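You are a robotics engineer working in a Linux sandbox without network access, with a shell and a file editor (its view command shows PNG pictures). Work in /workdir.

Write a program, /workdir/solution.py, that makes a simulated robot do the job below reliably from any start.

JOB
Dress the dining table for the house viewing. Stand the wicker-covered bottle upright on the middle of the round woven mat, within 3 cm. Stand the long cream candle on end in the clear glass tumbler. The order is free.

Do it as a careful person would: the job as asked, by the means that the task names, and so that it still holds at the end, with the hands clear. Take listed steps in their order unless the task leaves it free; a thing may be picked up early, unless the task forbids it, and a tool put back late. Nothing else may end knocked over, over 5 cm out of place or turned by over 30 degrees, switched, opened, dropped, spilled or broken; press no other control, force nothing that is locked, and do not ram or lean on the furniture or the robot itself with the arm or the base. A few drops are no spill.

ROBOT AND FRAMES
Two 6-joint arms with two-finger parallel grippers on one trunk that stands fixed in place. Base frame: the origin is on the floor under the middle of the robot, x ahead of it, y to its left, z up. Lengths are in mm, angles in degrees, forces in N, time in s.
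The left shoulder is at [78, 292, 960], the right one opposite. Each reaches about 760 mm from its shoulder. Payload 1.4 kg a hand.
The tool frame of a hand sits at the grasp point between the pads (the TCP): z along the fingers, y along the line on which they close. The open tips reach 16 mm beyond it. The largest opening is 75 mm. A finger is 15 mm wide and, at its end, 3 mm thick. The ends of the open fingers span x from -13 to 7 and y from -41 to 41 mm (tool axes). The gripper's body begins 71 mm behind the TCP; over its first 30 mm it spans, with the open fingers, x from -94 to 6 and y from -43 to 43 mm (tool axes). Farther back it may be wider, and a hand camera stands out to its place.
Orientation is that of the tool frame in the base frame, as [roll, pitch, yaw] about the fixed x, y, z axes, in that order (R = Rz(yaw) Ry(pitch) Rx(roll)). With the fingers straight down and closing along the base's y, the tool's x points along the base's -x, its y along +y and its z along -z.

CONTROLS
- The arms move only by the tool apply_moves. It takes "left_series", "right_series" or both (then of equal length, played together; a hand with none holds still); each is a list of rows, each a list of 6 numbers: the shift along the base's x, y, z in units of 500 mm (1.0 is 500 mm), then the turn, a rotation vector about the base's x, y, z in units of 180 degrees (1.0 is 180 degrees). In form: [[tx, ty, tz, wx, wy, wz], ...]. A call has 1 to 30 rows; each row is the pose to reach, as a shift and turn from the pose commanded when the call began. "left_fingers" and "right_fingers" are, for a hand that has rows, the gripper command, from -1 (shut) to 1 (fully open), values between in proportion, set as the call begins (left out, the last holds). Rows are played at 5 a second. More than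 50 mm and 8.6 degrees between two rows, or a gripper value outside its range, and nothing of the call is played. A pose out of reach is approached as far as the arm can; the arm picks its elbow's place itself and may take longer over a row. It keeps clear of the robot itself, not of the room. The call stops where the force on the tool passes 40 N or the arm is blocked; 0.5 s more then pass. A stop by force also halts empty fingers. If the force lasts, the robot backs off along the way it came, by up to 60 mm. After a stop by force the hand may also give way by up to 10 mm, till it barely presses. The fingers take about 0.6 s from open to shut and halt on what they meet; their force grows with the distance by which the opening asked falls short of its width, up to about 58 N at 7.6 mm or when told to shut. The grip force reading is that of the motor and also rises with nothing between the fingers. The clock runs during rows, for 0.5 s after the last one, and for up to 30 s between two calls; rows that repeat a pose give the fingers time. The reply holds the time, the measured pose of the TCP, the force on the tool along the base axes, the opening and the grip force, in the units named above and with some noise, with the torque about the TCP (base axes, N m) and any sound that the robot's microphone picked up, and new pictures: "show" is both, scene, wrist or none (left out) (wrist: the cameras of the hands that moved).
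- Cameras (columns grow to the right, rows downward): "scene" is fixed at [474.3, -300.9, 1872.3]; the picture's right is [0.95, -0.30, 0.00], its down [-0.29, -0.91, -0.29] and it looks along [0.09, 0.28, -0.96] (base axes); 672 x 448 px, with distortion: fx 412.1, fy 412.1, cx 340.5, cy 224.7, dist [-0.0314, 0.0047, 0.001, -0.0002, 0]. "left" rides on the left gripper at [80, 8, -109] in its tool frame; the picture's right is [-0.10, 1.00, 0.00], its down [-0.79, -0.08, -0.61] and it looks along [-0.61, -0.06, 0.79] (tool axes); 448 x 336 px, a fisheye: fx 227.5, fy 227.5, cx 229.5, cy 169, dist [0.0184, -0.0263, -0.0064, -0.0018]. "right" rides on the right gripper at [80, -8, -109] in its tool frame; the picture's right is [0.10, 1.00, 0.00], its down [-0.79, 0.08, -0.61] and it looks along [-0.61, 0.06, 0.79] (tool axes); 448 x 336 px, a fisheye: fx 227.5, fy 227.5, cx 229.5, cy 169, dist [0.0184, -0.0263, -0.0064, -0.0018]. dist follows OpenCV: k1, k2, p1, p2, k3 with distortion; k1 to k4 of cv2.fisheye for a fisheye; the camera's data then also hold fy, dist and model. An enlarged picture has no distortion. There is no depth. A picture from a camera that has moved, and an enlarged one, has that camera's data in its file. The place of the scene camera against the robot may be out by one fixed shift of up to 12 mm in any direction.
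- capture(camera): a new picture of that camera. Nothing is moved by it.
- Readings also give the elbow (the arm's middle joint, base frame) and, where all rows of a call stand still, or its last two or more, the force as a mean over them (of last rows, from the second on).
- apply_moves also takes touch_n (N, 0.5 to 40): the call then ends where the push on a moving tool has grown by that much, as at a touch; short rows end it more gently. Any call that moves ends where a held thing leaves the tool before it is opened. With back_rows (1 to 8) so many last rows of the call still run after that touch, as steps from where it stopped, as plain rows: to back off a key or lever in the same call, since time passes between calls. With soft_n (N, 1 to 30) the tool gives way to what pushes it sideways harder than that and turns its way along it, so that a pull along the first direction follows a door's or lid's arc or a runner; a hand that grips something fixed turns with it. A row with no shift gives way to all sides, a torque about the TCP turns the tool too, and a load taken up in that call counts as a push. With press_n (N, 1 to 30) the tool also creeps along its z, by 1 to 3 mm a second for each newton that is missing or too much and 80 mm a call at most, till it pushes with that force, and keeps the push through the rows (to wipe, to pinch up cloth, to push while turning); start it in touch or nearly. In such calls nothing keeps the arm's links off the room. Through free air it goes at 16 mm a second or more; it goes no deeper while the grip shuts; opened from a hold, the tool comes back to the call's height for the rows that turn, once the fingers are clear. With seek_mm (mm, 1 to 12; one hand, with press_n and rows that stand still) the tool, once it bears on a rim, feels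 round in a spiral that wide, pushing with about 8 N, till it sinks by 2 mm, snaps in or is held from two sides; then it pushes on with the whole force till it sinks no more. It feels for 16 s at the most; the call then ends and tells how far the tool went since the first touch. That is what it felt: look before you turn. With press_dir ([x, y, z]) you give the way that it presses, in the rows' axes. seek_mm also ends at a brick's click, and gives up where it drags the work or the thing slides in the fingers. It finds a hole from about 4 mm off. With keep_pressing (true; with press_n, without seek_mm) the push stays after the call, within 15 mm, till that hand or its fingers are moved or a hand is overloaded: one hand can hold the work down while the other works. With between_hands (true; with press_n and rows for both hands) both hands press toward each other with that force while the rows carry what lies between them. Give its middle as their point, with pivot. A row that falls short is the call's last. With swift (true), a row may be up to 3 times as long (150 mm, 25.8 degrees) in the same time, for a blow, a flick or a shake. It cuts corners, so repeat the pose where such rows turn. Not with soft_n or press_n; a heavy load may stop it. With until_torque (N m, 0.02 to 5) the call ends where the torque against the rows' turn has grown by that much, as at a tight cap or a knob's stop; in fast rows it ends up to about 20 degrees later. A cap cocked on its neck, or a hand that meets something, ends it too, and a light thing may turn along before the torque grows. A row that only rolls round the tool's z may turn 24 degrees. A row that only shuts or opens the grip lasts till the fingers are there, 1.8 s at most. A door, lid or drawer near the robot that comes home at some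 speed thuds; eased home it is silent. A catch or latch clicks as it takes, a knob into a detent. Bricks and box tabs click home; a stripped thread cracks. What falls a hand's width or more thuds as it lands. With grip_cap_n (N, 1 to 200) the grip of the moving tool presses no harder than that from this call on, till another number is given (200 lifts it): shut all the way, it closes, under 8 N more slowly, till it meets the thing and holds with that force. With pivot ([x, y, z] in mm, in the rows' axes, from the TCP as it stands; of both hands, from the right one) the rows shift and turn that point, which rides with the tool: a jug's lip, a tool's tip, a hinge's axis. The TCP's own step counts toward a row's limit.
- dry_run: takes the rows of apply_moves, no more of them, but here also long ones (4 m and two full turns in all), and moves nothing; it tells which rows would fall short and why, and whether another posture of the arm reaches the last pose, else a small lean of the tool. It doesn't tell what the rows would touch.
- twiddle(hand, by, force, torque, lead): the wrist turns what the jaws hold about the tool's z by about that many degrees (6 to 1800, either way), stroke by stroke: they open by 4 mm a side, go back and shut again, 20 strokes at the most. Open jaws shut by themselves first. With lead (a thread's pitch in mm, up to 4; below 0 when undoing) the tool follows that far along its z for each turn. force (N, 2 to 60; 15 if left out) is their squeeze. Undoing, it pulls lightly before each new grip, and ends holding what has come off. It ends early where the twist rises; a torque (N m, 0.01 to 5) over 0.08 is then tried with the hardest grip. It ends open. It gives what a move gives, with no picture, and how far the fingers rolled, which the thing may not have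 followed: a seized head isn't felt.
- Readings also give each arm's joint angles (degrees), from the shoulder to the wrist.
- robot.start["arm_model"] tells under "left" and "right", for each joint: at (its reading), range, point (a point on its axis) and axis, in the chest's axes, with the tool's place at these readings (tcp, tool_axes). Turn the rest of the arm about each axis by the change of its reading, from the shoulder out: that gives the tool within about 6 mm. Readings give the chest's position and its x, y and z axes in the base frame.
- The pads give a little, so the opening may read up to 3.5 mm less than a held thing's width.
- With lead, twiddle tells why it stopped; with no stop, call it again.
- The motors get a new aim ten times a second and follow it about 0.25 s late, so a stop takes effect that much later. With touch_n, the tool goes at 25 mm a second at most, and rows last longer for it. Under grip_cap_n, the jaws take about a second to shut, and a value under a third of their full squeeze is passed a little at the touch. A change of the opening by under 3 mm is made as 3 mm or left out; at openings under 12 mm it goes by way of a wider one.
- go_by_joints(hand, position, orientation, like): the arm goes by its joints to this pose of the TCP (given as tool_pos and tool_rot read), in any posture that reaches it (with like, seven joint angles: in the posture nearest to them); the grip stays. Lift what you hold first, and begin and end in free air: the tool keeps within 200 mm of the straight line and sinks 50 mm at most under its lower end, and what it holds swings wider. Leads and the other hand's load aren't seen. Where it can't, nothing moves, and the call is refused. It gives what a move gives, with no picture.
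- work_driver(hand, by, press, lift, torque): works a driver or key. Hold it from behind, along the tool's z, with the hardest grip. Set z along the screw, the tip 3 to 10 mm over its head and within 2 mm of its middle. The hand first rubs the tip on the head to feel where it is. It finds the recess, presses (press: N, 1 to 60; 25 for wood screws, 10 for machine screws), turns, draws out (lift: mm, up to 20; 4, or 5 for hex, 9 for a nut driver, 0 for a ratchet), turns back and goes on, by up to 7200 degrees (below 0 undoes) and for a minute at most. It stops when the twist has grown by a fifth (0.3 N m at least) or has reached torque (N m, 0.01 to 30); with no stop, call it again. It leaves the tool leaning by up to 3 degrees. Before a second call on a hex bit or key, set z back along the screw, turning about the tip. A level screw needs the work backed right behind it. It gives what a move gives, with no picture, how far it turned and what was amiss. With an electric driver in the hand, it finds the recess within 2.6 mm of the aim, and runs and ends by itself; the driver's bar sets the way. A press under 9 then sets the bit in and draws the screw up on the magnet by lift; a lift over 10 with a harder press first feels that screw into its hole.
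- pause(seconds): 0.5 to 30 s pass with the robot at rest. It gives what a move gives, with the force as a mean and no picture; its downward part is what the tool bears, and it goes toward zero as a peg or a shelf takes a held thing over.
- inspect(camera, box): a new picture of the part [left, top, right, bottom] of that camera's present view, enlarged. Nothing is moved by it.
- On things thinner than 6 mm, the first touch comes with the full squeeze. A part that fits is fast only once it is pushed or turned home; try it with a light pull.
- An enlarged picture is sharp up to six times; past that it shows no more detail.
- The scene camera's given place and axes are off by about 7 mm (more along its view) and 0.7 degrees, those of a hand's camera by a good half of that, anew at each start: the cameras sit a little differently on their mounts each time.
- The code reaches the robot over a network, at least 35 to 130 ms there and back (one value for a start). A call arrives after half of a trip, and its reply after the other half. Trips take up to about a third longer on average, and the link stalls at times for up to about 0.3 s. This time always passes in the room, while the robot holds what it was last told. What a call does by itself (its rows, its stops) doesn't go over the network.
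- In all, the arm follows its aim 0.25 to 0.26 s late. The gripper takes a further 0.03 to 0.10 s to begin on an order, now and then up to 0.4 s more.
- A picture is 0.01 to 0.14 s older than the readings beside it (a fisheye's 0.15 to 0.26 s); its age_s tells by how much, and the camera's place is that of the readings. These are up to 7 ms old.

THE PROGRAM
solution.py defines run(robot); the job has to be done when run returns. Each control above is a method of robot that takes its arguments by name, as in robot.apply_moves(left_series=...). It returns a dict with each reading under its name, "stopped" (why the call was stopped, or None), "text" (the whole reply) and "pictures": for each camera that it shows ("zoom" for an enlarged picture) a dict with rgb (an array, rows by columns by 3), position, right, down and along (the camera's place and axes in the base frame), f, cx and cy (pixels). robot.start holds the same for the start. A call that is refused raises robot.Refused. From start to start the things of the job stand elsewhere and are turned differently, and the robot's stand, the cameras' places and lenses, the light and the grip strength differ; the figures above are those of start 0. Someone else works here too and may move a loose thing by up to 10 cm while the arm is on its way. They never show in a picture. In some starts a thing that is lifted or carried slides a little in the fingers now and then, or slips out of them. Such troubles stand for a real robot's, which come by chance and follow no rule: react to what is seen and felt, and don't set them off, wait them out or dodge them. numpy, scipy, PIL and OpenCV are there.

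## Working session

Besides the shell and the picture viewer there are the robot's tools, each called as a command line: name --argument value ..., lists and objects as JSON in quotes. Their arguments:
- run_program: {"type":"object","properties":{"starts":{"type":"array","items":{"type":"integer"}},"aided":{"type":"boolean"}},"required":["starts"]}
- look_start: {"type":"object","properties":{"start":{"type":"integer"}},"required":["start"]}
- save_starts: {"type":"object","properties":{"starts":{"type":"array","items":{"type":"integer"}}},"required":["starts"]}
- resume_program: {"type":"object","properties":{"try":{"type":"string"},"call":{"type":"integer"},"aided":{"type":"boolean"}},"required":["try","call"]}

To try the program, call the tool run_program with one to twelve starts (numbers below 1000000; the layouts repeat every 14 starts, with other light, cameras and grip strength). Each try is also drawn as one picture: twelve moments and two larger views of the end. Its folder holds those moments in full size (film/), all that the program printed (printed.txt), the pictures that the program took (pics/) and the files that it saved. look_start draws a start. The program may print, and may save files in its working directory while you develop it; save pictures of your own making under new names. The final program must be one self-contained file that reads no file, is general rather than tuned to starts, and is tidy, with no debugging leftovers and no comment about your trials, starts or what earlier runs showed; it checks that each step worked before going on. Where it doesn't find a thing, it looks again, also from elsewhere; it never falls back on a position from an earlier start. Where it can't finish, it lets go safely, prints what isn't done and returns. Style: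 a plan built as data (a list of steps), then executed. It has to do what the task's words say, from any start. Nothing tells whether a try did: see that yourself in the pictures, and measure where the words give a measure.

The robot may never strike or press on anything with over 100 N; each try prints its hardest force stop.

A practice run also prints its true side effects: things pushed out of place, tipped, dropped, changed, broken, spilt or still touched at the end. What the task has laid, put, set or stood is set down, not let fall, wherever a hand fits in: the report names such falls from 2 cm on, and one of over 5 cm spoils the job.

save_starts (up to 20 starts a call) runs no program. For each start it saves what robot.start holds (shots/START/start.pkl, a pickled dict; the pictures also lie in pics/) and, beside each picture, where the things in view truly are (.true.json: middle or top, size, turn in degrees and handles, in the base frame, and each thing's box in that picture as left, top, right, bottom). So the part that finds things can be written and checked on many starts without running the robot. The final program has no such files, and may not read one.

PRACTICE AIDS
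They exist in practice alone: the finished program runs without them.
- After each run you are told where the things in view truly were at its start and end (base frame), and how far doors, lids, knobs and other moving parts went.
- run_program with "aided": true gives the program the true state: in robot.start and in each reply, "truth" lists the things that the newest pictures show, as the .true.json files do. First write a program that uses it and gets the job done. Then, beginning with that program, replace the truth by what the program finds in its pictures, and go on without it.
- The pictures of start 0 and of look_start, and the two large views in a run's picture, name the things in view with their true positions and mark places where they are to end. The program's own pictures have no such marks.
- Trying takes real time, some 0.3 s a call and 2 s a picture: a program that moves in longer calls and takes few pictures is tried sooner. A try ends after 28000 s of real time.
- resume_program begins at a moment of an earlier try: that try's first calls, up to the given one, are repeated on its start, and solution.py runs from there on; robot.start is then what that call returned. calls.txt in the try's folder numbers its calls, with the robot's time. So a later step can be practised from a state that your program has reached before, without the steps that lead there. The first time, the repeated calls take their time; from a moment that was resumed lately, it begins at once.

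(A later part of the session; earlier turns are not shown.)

```bash
cd /workdir && mkdir -p dev && cat > dev/montage.py <<'E'
import sys, cv2, numpy as np
def montage(ims, cols):
    h=max(i.shape[0] for i in ims); w=max(i.shape[1] for i in ims)
    rows=(len(ims)+cols-1)//cols
    M=np.zeros((rows*h,cols*w,3),np.uint8)
    for k,i in enumerate(ims):
        r,c=divmod(k,cols); M[r*h:r*h+i.shape[0],c*w:c*w+i.shape[1]]=i
    return M
if __name__=='__main__':
    out=sys.argv[1]; cols=int(sys.argv[2])
    ims=[]
    for f in sys.argv[3:]:
        i=cv2.imread(f); cv2.putText(i,f[-34:],(4,14),0,0.45,(0,255,255),1); ims.append(i)
    cv2.imwrite(out,montage(ims,cols))
E
python3 dev/montage.py dev/m1.png 3 shots/{1,2,3,4,5,6}/pics/000_scene.png
python3 dev/montage.py dev/m2.png 3 shots/{7,8,9,10,11,12}/pics/000_scene.png
python3 dev/montage.py dev/m3.png 3 shots/{13,14,15,16,17,19}/pics/000_scene.png
python3 - <<'E'
import pickle
for s in range(20):
    d=pickle.load(open(f'/workdir/shots/{s}/start.pkl','rb'))
    p=d['pictures']['scene']
    print(s,p['position'],p['along'],p['f'],d['left_tool_pos'],d['right_tool_pos'],d['chest position'])
E
```

```text
0 [ 474.3 -300.9 1872.3] [ 0.0872  0.2786 -0.9564] 412.1 [284.2, 174.6, 1033.0] [278.7, -442.3, 1029.5] [-0.0, 0.0, 960.0]
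1 [ 555.5   71.  1943. ] [-0.1006  0.0028 -0.9949] 463.7 [307.7, 245.5, 1032.9] [296.6, -423.6, 972.1] [0.1, -0.0, 960.2]
2 [ 514.6   57.7 1884. ] [-0.1417  0.0585 -0.9882] 404.5 [309.3, 243.2, 1032.4] [306.4, -298.3, 884.4] [-0.0, -0.1, 959.9]
3 [ 460.7  125.6 1915.9] [-0.0527 -0.0657 -0.9964] 317.4 [293.2, 262.4, 1033.2] [295.8, -418.2, 885.3] [0.1, 0.1, 960.2]
4 [ 632.1  269.2 1808.5] [-0.2823 -0.2998 -0.9113] 405.2 [276.3, 186.1, 1033.1] [279.7, -450.3, 888.6] [-0.0, 0.1, 960.0]
5 [ 467.6  191.7 1834.1] [-0.0421 -0.1522 -0.9875] 364.9 [286.9, 169.8, 1032.3] [306.4, -300.3, 884.4] [-0.0, 0.0, 960.0]
6 [ 573.4  432.7 2123.3] [-0.1505 -0.3007 -0.9418] 575.5 [278.5, 183.5, 1033.1] [306.9, -300.6, 884.5] [0.2, -0.1, 960.0]
7 [ 601.3   -7.3 1913.8] [-0.107   0.0485 -0.9931] 435.4 [241.4, 130.2, 1033.0] [364.3, -489.6, 886.8] [-0.1, 0.1, 960.0]
8 [ 542.3 -204.9 1850.3] [-0.1743  0.2322 -0.9569] 339.1 [277.6, 281.2, 1032.6] [306.1, -301.6, 884.8] [0.0, 0.0, 960.0]
9 [ 588.8  278.7 2197.4] [-0.14   -0.2323 -0.9625] 476.7 [278.3, 183.2, 1033.6] [283.5, -444.8, 889.0] [-0.0, -0.1, 960.0]
10 [ 596.8   39.6 1876.3] [-0.1994 -0.0791 -0.9767] 466.2 [244.3, 120.4, 1032.9] [345.0, -513.8, 885.0] [0.1, 0.1, 959.9]
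11 [ 572.5 -132.1 1890.7] [-0.1253  0.1229 -0.9845] 334.2 [314.0, 237.9, 1031.8] [370.5, -481.6, 886.9] [0.0, -0.0, 960.0]
12 [ 476.7   81.2 1889.5] [-0.1758 -0.082  -0.981 ] 475.0 [304.5, 250.6, 1032.6] [295.1, -428.7, 972.8] [-0.1, 0.2, 960.0]
13 [ 574.2 -124.7 1884.8] [-0.174   0.1204 -0.9774] 391.8 [310.3, 244.4, 1032.7] [302.7, -409.9, 984.6] [-0.1, -0.0, 960.2]
14 [ 218.1  233.8 1821.3] [ 0.341  -0.1869 -0.9213] 459.1 [240.1, 132.3, 1033.0] [394.8, -299.8, 884.3] [0.2, 0.2, 959.9]
15 [ 833.5   39.1 1870.9] [-0.3617  0.0372 -0.9316] 470.6 [297.1, 258.9, 1033.3] [299.4, -421.8, 979.1] [-0.1, -0.1, 960.0]
16 [ 458.9  221.3 1879.1] [-0.1047 -0.0961 -0.9899] 450.1 [284.8, 272.2, 1032.5] [306.6, -300.4, 884.6] [0.0, 0.1, 959.8]
17 [ 810.3   93.1 1855.5] [-0.3863 -0.042  -0.9214] 445.3 [302.8, 254.4, 1032.9] [295.4, -421.6, 885.0] [0.1, 0.0, 959.9]
18 [ 573.6   45.2 1868.7] [-0.2284 -0.1109 -0.9672] 473.5 [288.3, 167.6, 1032.2] [280.4, -450.8, 889.3] [-0.0, 0.0, 960.0]
19 [ 564.2  -62.3 1849.6] [-0.0813  0.1356 -0.9874] 290.2 [242.0, 129.2, 1032.7] [305.6, -299.6, 884.5] [0.1, -0.1, 959.9]
```

View /workdir/dev/m1.png

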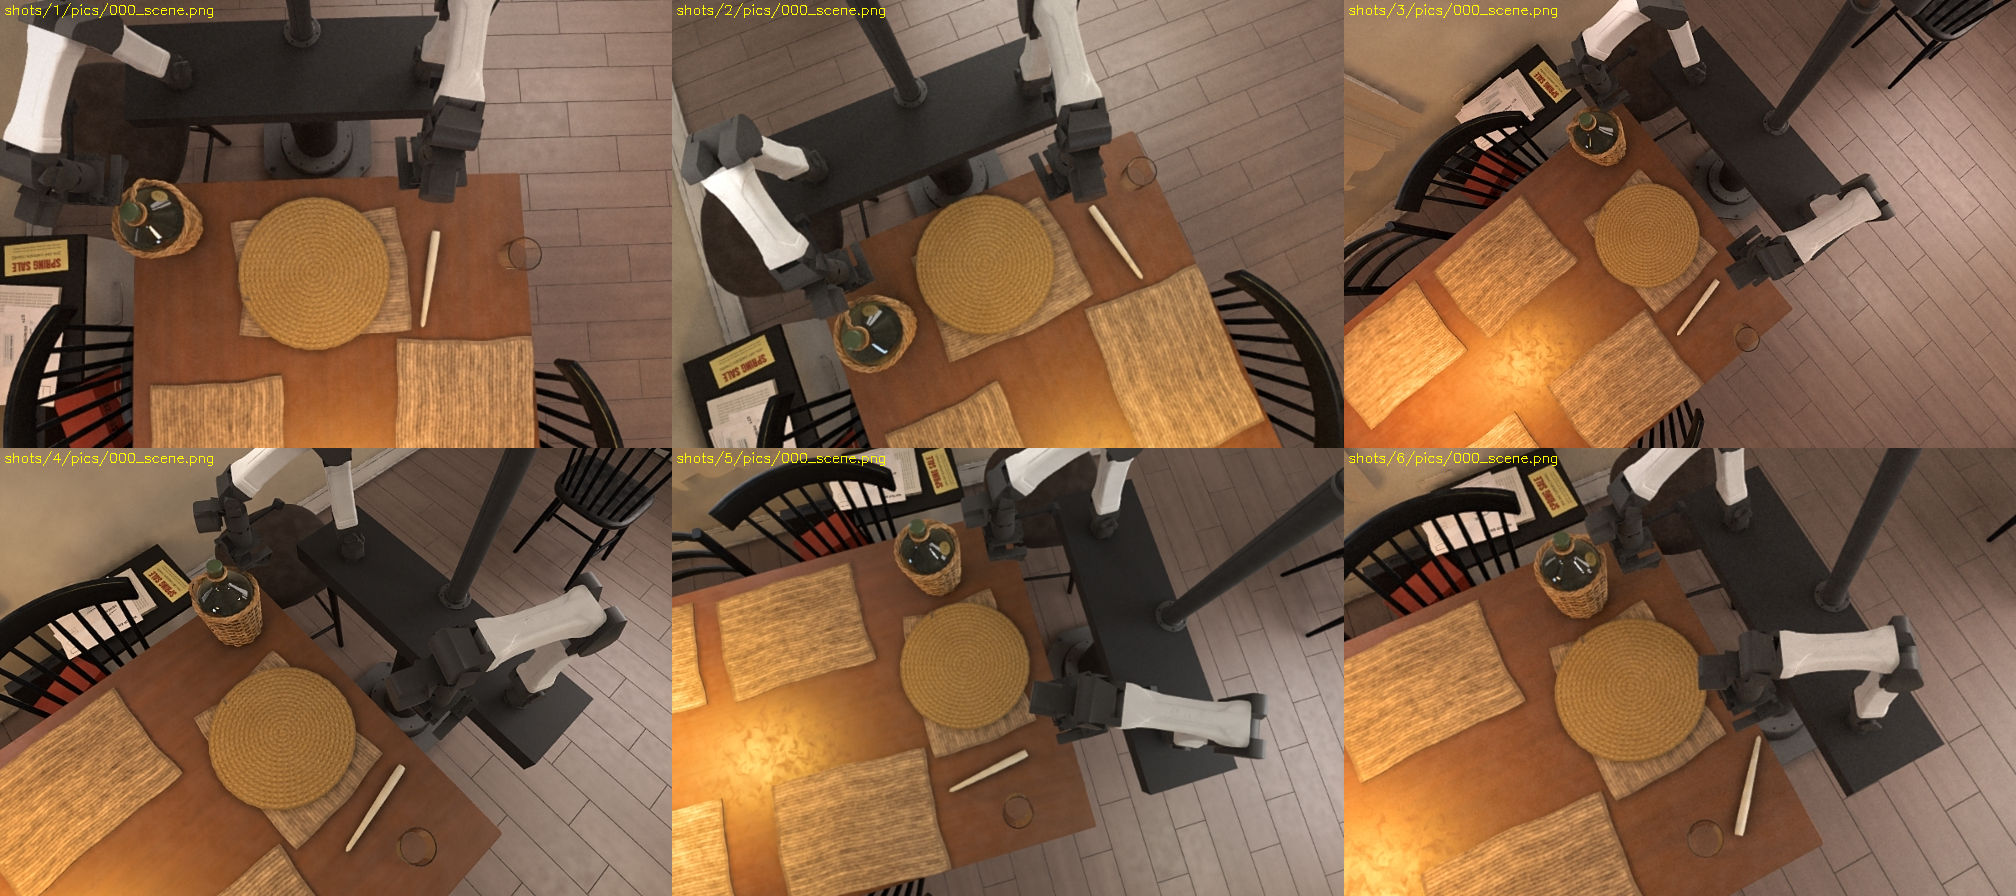

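View /workdir/dev/m2.png

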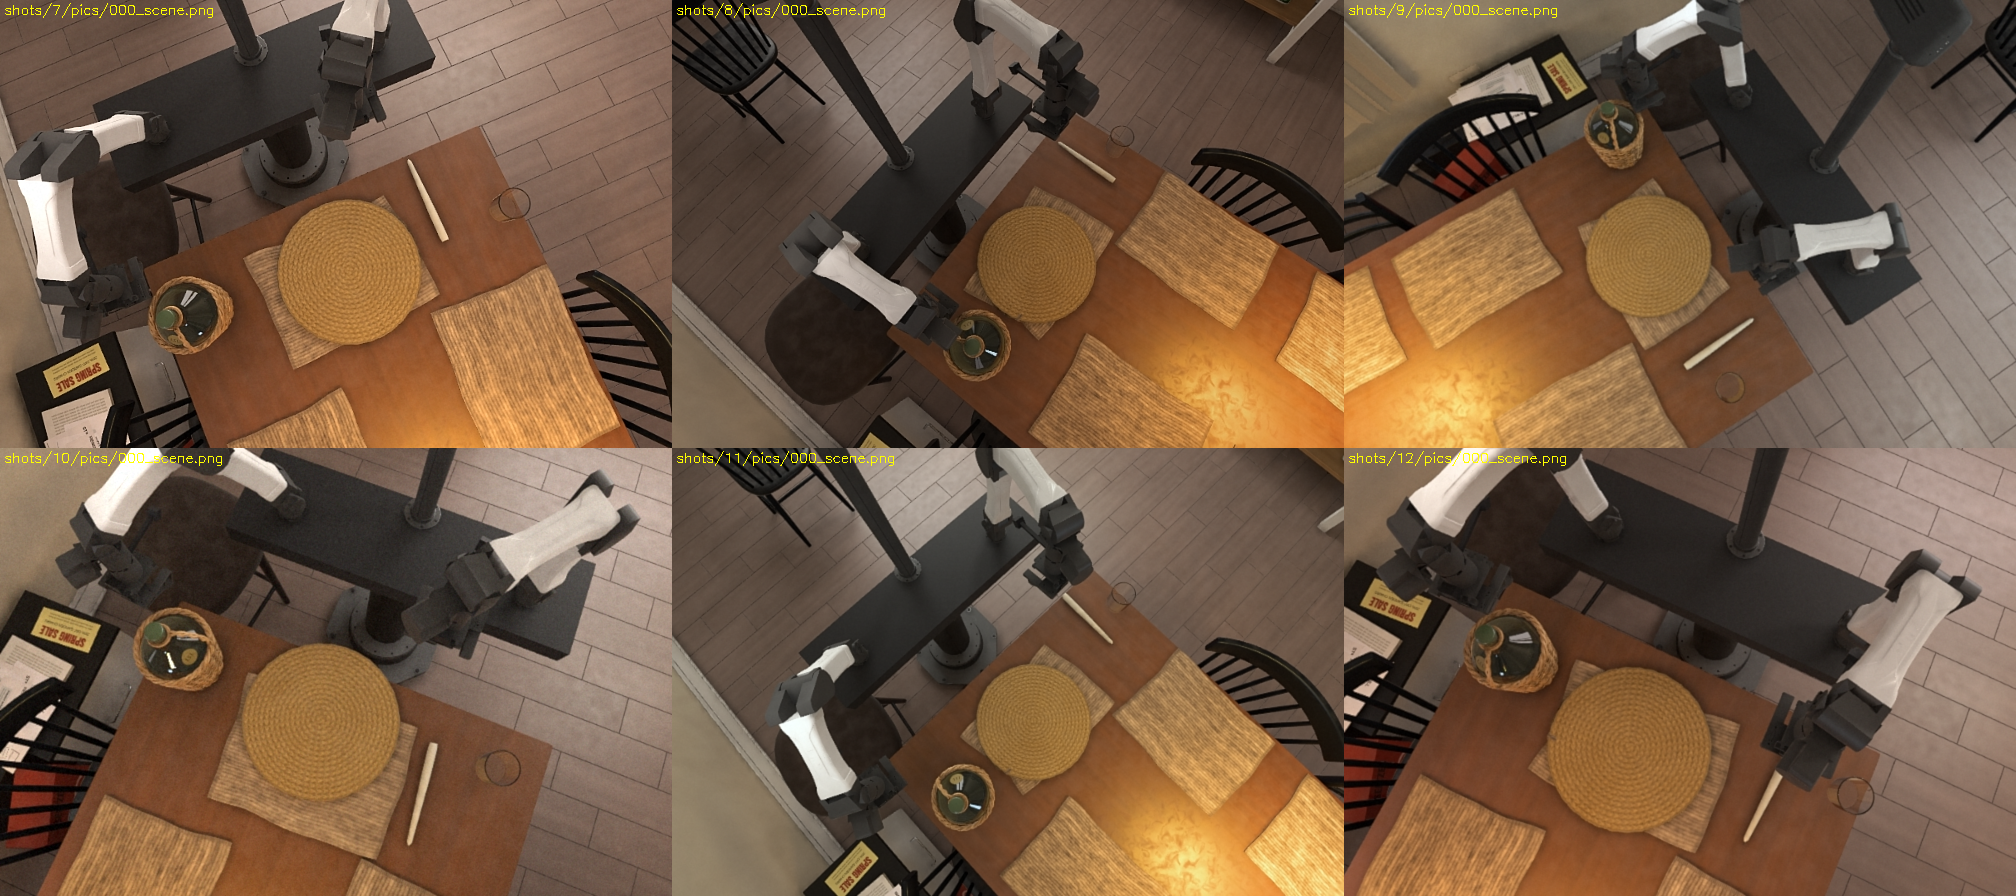

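```bash
cd /workdir && python3 dev/montage.py dev/m1.png 4 shots/{1,2,3,5,7,10,13,14}/pics/000_right.png shots/{1,2,6,12}/pics/000_left.png
cat > solution.py <<'E'
import numpy as np, pickle
def run(robot):
    print([a for a in dir(robot) if not a.startswith('__')])
    s=robot.start
    print(s.keys())
    tr=s['truth']
    print(tr)
    things = tr['scene'] if isinstance(tr,dict) and 'scene' in tr else tr
    if isinstance(things,dict): things=things.get('things')
    for t in things:
        if t['name'] in ('wicker demijohn','dinner candle','tumbler'):
            b=t['box']
            if isinstance(b,dict): b=b.get('scene')
            cx,cy=(b[0]+b[2])/2,(b[1]+b[3])/2
            r=robot.inspect(camera='scene',box=[cx-75,cy-50,cx+75,cy+50])
            print({k:(v if k!='rgb' else v.shape) for k,v in r['pictures']['zoom'].items()})
            print(r['text'])
    r=robot.dry_run(right_series=[[0,0,0.1,0,-0.25,0],[0,0,0.2,0,-0.5,0]])
    print(r)
E
```

```text
(no output)
```

View /workdir/dev/m1.png

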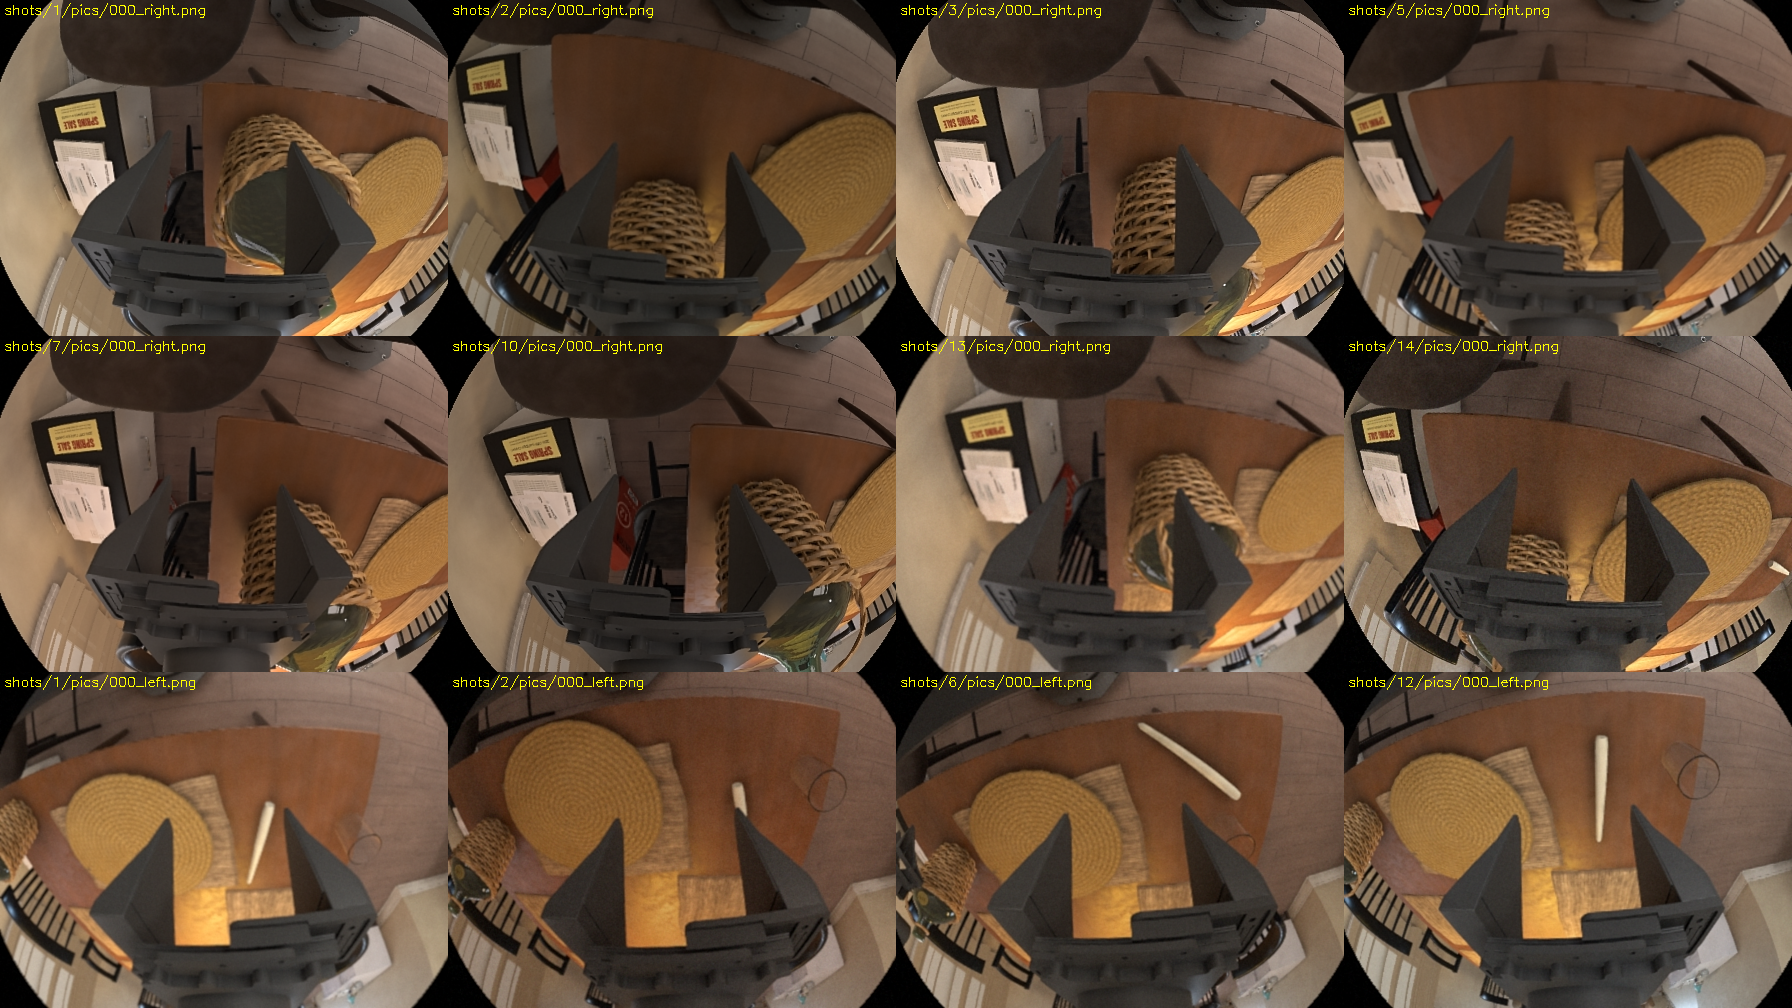

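run_program --starts '[4]' --aided true

```text
start 4: the program crashed; ended at 0 s after 0 calls; force stops 0; side effects: none; picture: runs/002_start4/film.png
truly, at the start (base frame, mm): wicker demijohn middle [434.0, -386.0, 883.0], turned 46.0 degrees; round seagrass mat middle [541.0, -42.0, 759.0], turned -91.0 degrees; dinner candle middle [489.0, 251.0, 761.0], turned 12.0 degrees; tumbler middle [488.0, 373.0, 796.0], turned -148.0 degrees; green stopper middle [433.0, -385.0, 1014.0], turned 46.0 degrees; padded stool middle [115.0, -625.0, 331.0], turned -98.0 degrees; woven place mat middle [549.0, -24.0, 752.0], its own corners [[409.0, -252.0, 753.0], [690.0, -233.0, 753.0], [691.0, 196.0, 753.0], [382.0, 168.0, 753.0]], 93% lying open
truly, at the end (base frame, mm): wicker demijohn middle [434.0, -386.0, 883.0], turned 46.0 degrees; round seagrass mat middle [541.0, -42.0, 759.0], turned -91.0 degrees; dinner candle middle [489.0, 251.0, 761.0], turned 12.0 degrees; tumbler middle [488.0, 373.0, 796.0], turned -148.0 degrees; green stopper middle [433.0, -385.0, 1014.0], turned 46.0 degrees; padded stool middle [115.0, -625.0, 331.0], turned -98.0 degrees; woven place mat middle [549.0, -24.0, 752.0], its own corners [[409.0, -252.0, 753.0], [690.0, -233.0, 753.0], [691.0, 196.0, 753.0], [382.0, 168.0, 753.0]], 93% lying open
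['Refused', '_answer', '_n', 'start']
dict_keys(['stopped', 'text', 'time', 'left_tool_pos', 'left_tool_rot', 'left_ft_force', 'left_ft_torque', 'left_opening', 'left_gripper_force', 'left_joint angles', 'left_elbow', 'right_tool_pos', 'right_tool_rot', 'right_ft_force', 'right_ft_torque', 'right_opening', 'right_gripper_force', 'right_joint angles', 'right_elbow', 'chest position', 'chest axes', 'truth', 'pictures', 'arm_model'])
[{'name': 'wicker demijohn', 'centre': [434.0, -386.0, 883.0], 'size': [170.0, 172.0, 266.0], 'yaw': 46.0, 'tilt': 0, 'foot_top_z': [750.0, 1016.0]}, {'name': 'round seagrass mat', 'centre': [541.0, -42.0, 759.0], 'size': [380.0, 380.0, 6.0], 'yaw': -91.0, 'tilt': 0, 'foot_top_z': [756.0, 762.0]}, {'name': 'dinner candle', 'centre': [489.0, 251.0, 761.0], 'size': [241.0, 21.0, 22.0], 'yaw': 12.0, 'tilt': 0, 'foot_top_z': [750.0, 772.0]}, {'name': 'tumbler', 'centre': [488.0, 373.0, 796.0], 'size': [80.0, 78.0, 92.0], 'yaw': -148.0, 'tilt': 0, 'foot_top_z': [750.0, 842.0]}, {'name': 'green stopper', 'centre': [433.0, -385.0, 1014.0], 'size': [40.0, 40.0, 28.0], 'yaw': 46.0, 'tilt': 0, 'foot_top_z': [1000.0, 1028.0]}, {'name': 'padded stool', 'centre': [115.0, -625.0, 331.0], 'size': [430.0, 430.0, 662.0], 'yaw': -98.0, 'tilt': 0, 'foot_top_z': [0.0, 662.0]}, {'name': 'woven place mat', 'centre': [549.0, -24.0, 752.0], 'corners': [[690.0, -233.0, 753.0], [691.0, 196.0, 753.0], [382.0, 168.0, 753.0], [409.0, -252.0, 753.0]], 'top_z': 765.0, 'own_corners': [[409.0, -252.0, 753.0], [690.0, -233.0, 753.0], [691.0, 196.0, 753.0], [382.0, 168.0, 753.0]], 'lies_open': 0.93}]
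Traceback (most recent call last):
  File "solution.py", line 12, in run
    b=t['box']
      ~^^^^^^^
KeyError: 'box'
```

```bash
cd /workdir && cat > solution.py <<'E'
import numpy as np, pickle, os
def proj(p,X):
    d=np.array(X)-p['position']
    z=d@p['along']
    return p['cx']+p['f']*(d@p['right'])/z, p['cy']+p['f']*(d@p['down'])/z
def run(robot):
    s=robot.start
    print(os.getcwd())
    for t in s['truth']:
        if t['name'] in ('wicker demijohn','dinner candle','tumbler'):
            cx,cy=proj(s['pictures']['scene'],t['centre'])
            r=robot.inspect(camera='scene',box=[cx-75,cy-50,cx+75,cy+50])
            print({k:(v if k!='rgb' else v.shape) for k,v in r['pictures']['zoom'].items()})
            print(r['text'])
    r=robot.dry_run(right_series=[[0,0,0.1,0,-0.25,0],[0,0,0.2,0,-0.5,0]])
    print(r)
    n=20
    r=robot.apply_moves(right_series=[[-0.1*i/n,0,0.3*i/n,0,-0.35*i/n,0] for i in range(1,n+1)],show='both')
    print(r['text'])
    r=robot.inspect(camera='right',box=[140,60,340,210])
    print({k:(v if k!='rgb' else v.shape) for k,v in r['pictures']['zoom'].items()})
E
```

```text
(no output)
```

run_program --starts '[4]' --aided true

```text
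start 4: the program ran to its end; ended at 5 s after 6 calls; force stops 0; side effects: none; picture: runs/003_start4/film.png
truly, at the start (base frame, mm): wicker demijohn middle [434.0, -386.0, 883.0], turned 46.0 degrees; round seagrass mat middle [541.0, -42.0, 759.0], turned -91.0 degrees; dinner candle middle [489.0, 251.0, 761.0], turned 12.0 degrees; tumbler middle [488.0, 373.0, 796.0], turned -148.0 degrees; green stopper middle [433.0, -385.0, 1014.0], turned 46.0 degrees; padded stool middle [115.0, -625.0, 331.0], turned -98.0 degrees; woven place mat middle [549.0, -24.0, 752.0], its own corners [[409.0, -252.0, 753.0], [690.0, -233.0, 753.0], [691.0, 196.0, 753.0], [382.0, 168.0, 753.0]], 93% lying open
truly, at the end (base frame, mm): wicker demijohn middle [434.0, -386.0, 883.0], turned 46.0 degrees; round seagrass mat middle [541.0, -42.0, 759.0], turned -91.0 degrees; dinner candle middle [489.0, 251.0, 761.0], turned 12.0 degrees; tumbler middle [488.0, 373.0, 796.0], turned -148.0 degrees; green stopper middle [433.0, -385.0, 1014.0], turned 46.0 degrees; woven place mat middle [549.0, -24.0, 752.0], its own corners [[409.0, -252.0, 753.0], [690.0, -233.0, 753.0], [691.0, 196.0, 753.0], [382.0, 168.0, 753.0]], 93% lying open
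: array([ 0.6248,  0.6634, -0.4118]), 'along': array([-0.2823, -0.2998, -0.9113]), 'f': 1774.2, 'cx': -3.3, 'cy': -535.5, 'age_s': 0.092, 'rgb': (448, 672, 3)}
4.38 times; it has an f, cx and cy of its own
{'stopped': None, 'text': 'every row is in reach', 'every row is in reach': '', 'truth': [{'name': 'wicker demijohn', 'centre': [434.0, -386.0, 883.0], 'size': [170.0, 172.0, 266.0], 'yaw': 46.0, 'tilt': 0, 'foot_top_z': [750.0, 1016.0]}, {'name': 'round seagrass mat', 'centre': [541.0, -42.0, 759.0], 'size': [380.0, 380.0, 6.0], 'yaw': -91.0, 'tilt': 0, 'foot_top_z': [756.0, 762.0]}, {'name': 'dinner candle', 'centre': [489.0, 251.0, 761.0], 'size': [241.0, 21.0, 22.0], 'yaw': 12.0, 'tilt': 0, 'foot_top_z': [750.0, 772.0]}, {'name': 'tumbler', 'centre': [488.0, 373.0, 796.0], 'size': [80.0, 78.0, 92.0], 'yaw': -148.0, 'tilt': 0, 'foot_top_z': [750.0, 842.0]}, {'name': 'green stopper', 'centre': [433.0, -385.0, 1014.0], 'size': [40.0, 40.0, 28.0], 'yaw': 46.0, 'tilt': 0, 'foot_top_z': [1000.0, 1028.0]}, {'name': 'padded stool', 'centre': [115.0, -625.0, 331.0], 'size': [430.0, 430.0, 662.0], 'yaw': -98.0, 'tilt': 0, 'foot_top_z': [0.0, 662.0]}, {'name': 'woven place mat', 'centre': [549.0, -24.0, 752.0], 'corners': [[690.0, -233.0, 753.0], [691.0, 196.0, 753.0], [382.0, 168.0, 753.0], [409.0, -252.0, 753.0]], 'top_z': 765.0, 'own_corners': [[409.0, -252.0, 753.0], [690.0, -233.0, 753.0], [691.0, 196.0, 753.0], [382.0, 168.0, 753.0]], 'lies_open': 0.93}], 'pictures': {}}
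time: 4.8
left_tool_pos: [276.3, 186.2, 1033.1]
left_tool_rot: [-179.6, -0.1, 179.8]
left_ft_force: [-0.6, 0.1, -0.3]
left_ft_torque: [-0.01, 0.02, 0.02]
left_opening: 74.9
left_gripper_force: 0.1
left_joint angles: [23.4, 3.6, 0.0, 88.8, 87.5, 89.6, 23.2]
left_elbow: [92.8, 285.9, 1222.9]
right_tool_pos: [229.2, -448.9, 1036.2]
right_tool_rot: [-179.2, 63.0, -179.8]
right_ft_force: [3.6, 2.9, -3.9]
right_ft_torque: [-0.06, 0.07, -0.1]
right_opening: 74.9
right_gripper_force: 0.0
right_joint angles: [-74.5, -35.2, 0.0, 129.9, 56.5, 31.2, -57.7]
right_elbow: [25.2, -173.2, 1176.2]
right joints allow a turn about the tool's z of: [200.0, -60.0]
chest position: [-0.0, 0.1, 960.0]
chest axes: [[1.0, 0.0, 0.0], [0.0, 1.0, 0.0], [0.0, 0.0, 1.0]]
{'position': array([  95.3, -455.2, 1014.5]), 'right': array([-0.0362,  0.9951, -0.0924]), 'down': array([-0.1898,  0.0839,  0.9782]), 'along': array([0.9812, 0.053 , 0.1858]), 'f': 435.8, 'cx': 196.4, 'cy': 304.7, 'age_s': 0.174, 'rgb': (448, 448, 3)}
```

```bash
cd /workdir && ls -R runs/003_start4 && cat runs/003_start4/calls.txt && head -c 1500 runs/003_start4/printed.txt; python3 dev/montage.py dev/m1.png 3 runs/003_start4/pics/00[1-9]*.png
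```

```text
runs/003_start4:
calls.txt
film
film.png
pics
printed.txt
solution.py

runs/003_start4/film:
00_0s.png
01_0s.png
02_0s.png
03_5s.png
04_5s.png
05_5s.png
06_5s.png
07_5s.png
08_5s.png
09_5s.png
10_5s.png
11_5s.png

runs/003_start4/pics:
000_left.json
000_left.png
000_right.json
000_right.png
000_scene.json
000_scene.png
001_zoom.json
001_zoom.png
002_zoom.json
002_zoom.png
003_zoom.json
003_zoom.png
005_right.json
005_right.png
005_scene.json
005_scene.png
006_zoom.json
006_zoom.png
1 0.1 s inspect
2 0.1 s inspect
3 0.2 s inspect
4 0.2 s dry_run
5 4.8 s apply_moves
6 4.8 s inspect
/workdir/runs/003_start4
{'position': array([ 632.1,  269.2, 1808.5]), 'right': array([-0.728 ,  0.6856,  0.    ]), 'down': array([ 0.6248,  0.6634, -0.4118]), 'along': array([-0.2823, -0.2998, -0.9113]), 'f': 1793.4, 'cx': 839.1, 'cy': 516.9, 'age_s': 0.105, 'rgb': (448, 672, 3)}
4.43 times; it has an f, cx and cy of its own
{'position': array([ 632.1,  269.2, 1808.5]), 'right': array([-0.728 ,  0.6856,  0.    ]), 'down': array([ 0.6248,  0.6634, -0.4118]), 'along': array([-0.2823, -0.2998, -0.9113]), 'f': 1793.4, 'cx': 170.1, 'cy': -370.6, 'age_s': 0.099, 'rgb': (448, 672, 3)}
4.43 times; it has an f, cx and cy of its own
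{'position': array([ 632.1,  269.2, 1808.5]), 'right': array([-0.728 ,  0.6856,  0.    ]), 'down': array([ 0.6248,  0.6634, -0.4118]), 'along': array([-0.2823, -0.2998, -0.9113]), 'f': 1774.2, 'cx': -3.3, 'cy': -535.5, 'age_s': 0.092, 'rgb': (448, 672, 3)}
4.38 times; it has an f, cx and cy of its own
{'stopped': None, 'text': 'every row is in reach', 'every row is in reach': '', 'truth': [{'name': 'wicker demijohn', 'centre': [434.0, -386.0, 883.0], 'size': [170.0, 172.0, 266.0], 'yaw': 46.0, 'tilt': 0, 'foot_top_z': [750.0, 1016.0]}, {'name': 'round seagrass mat', 'centre': [541.0, -42.0, 759.0], 'size': [380.0, 380.0, 6.0], 'yaw': -91.0, 'tilt': 0, 'foot_top_z': [756.0, 762.0]}, {'name': 'dinner candle', 'centre': [489.0, 251.0, 761.0], 'size': [241.0, 21.0, 22.0], 'yaw': 12.0, 'tilt': 0, 'foot_top_z': [750.0, 772.0]}, {'name': 'tumbler', 'centre': [488
```

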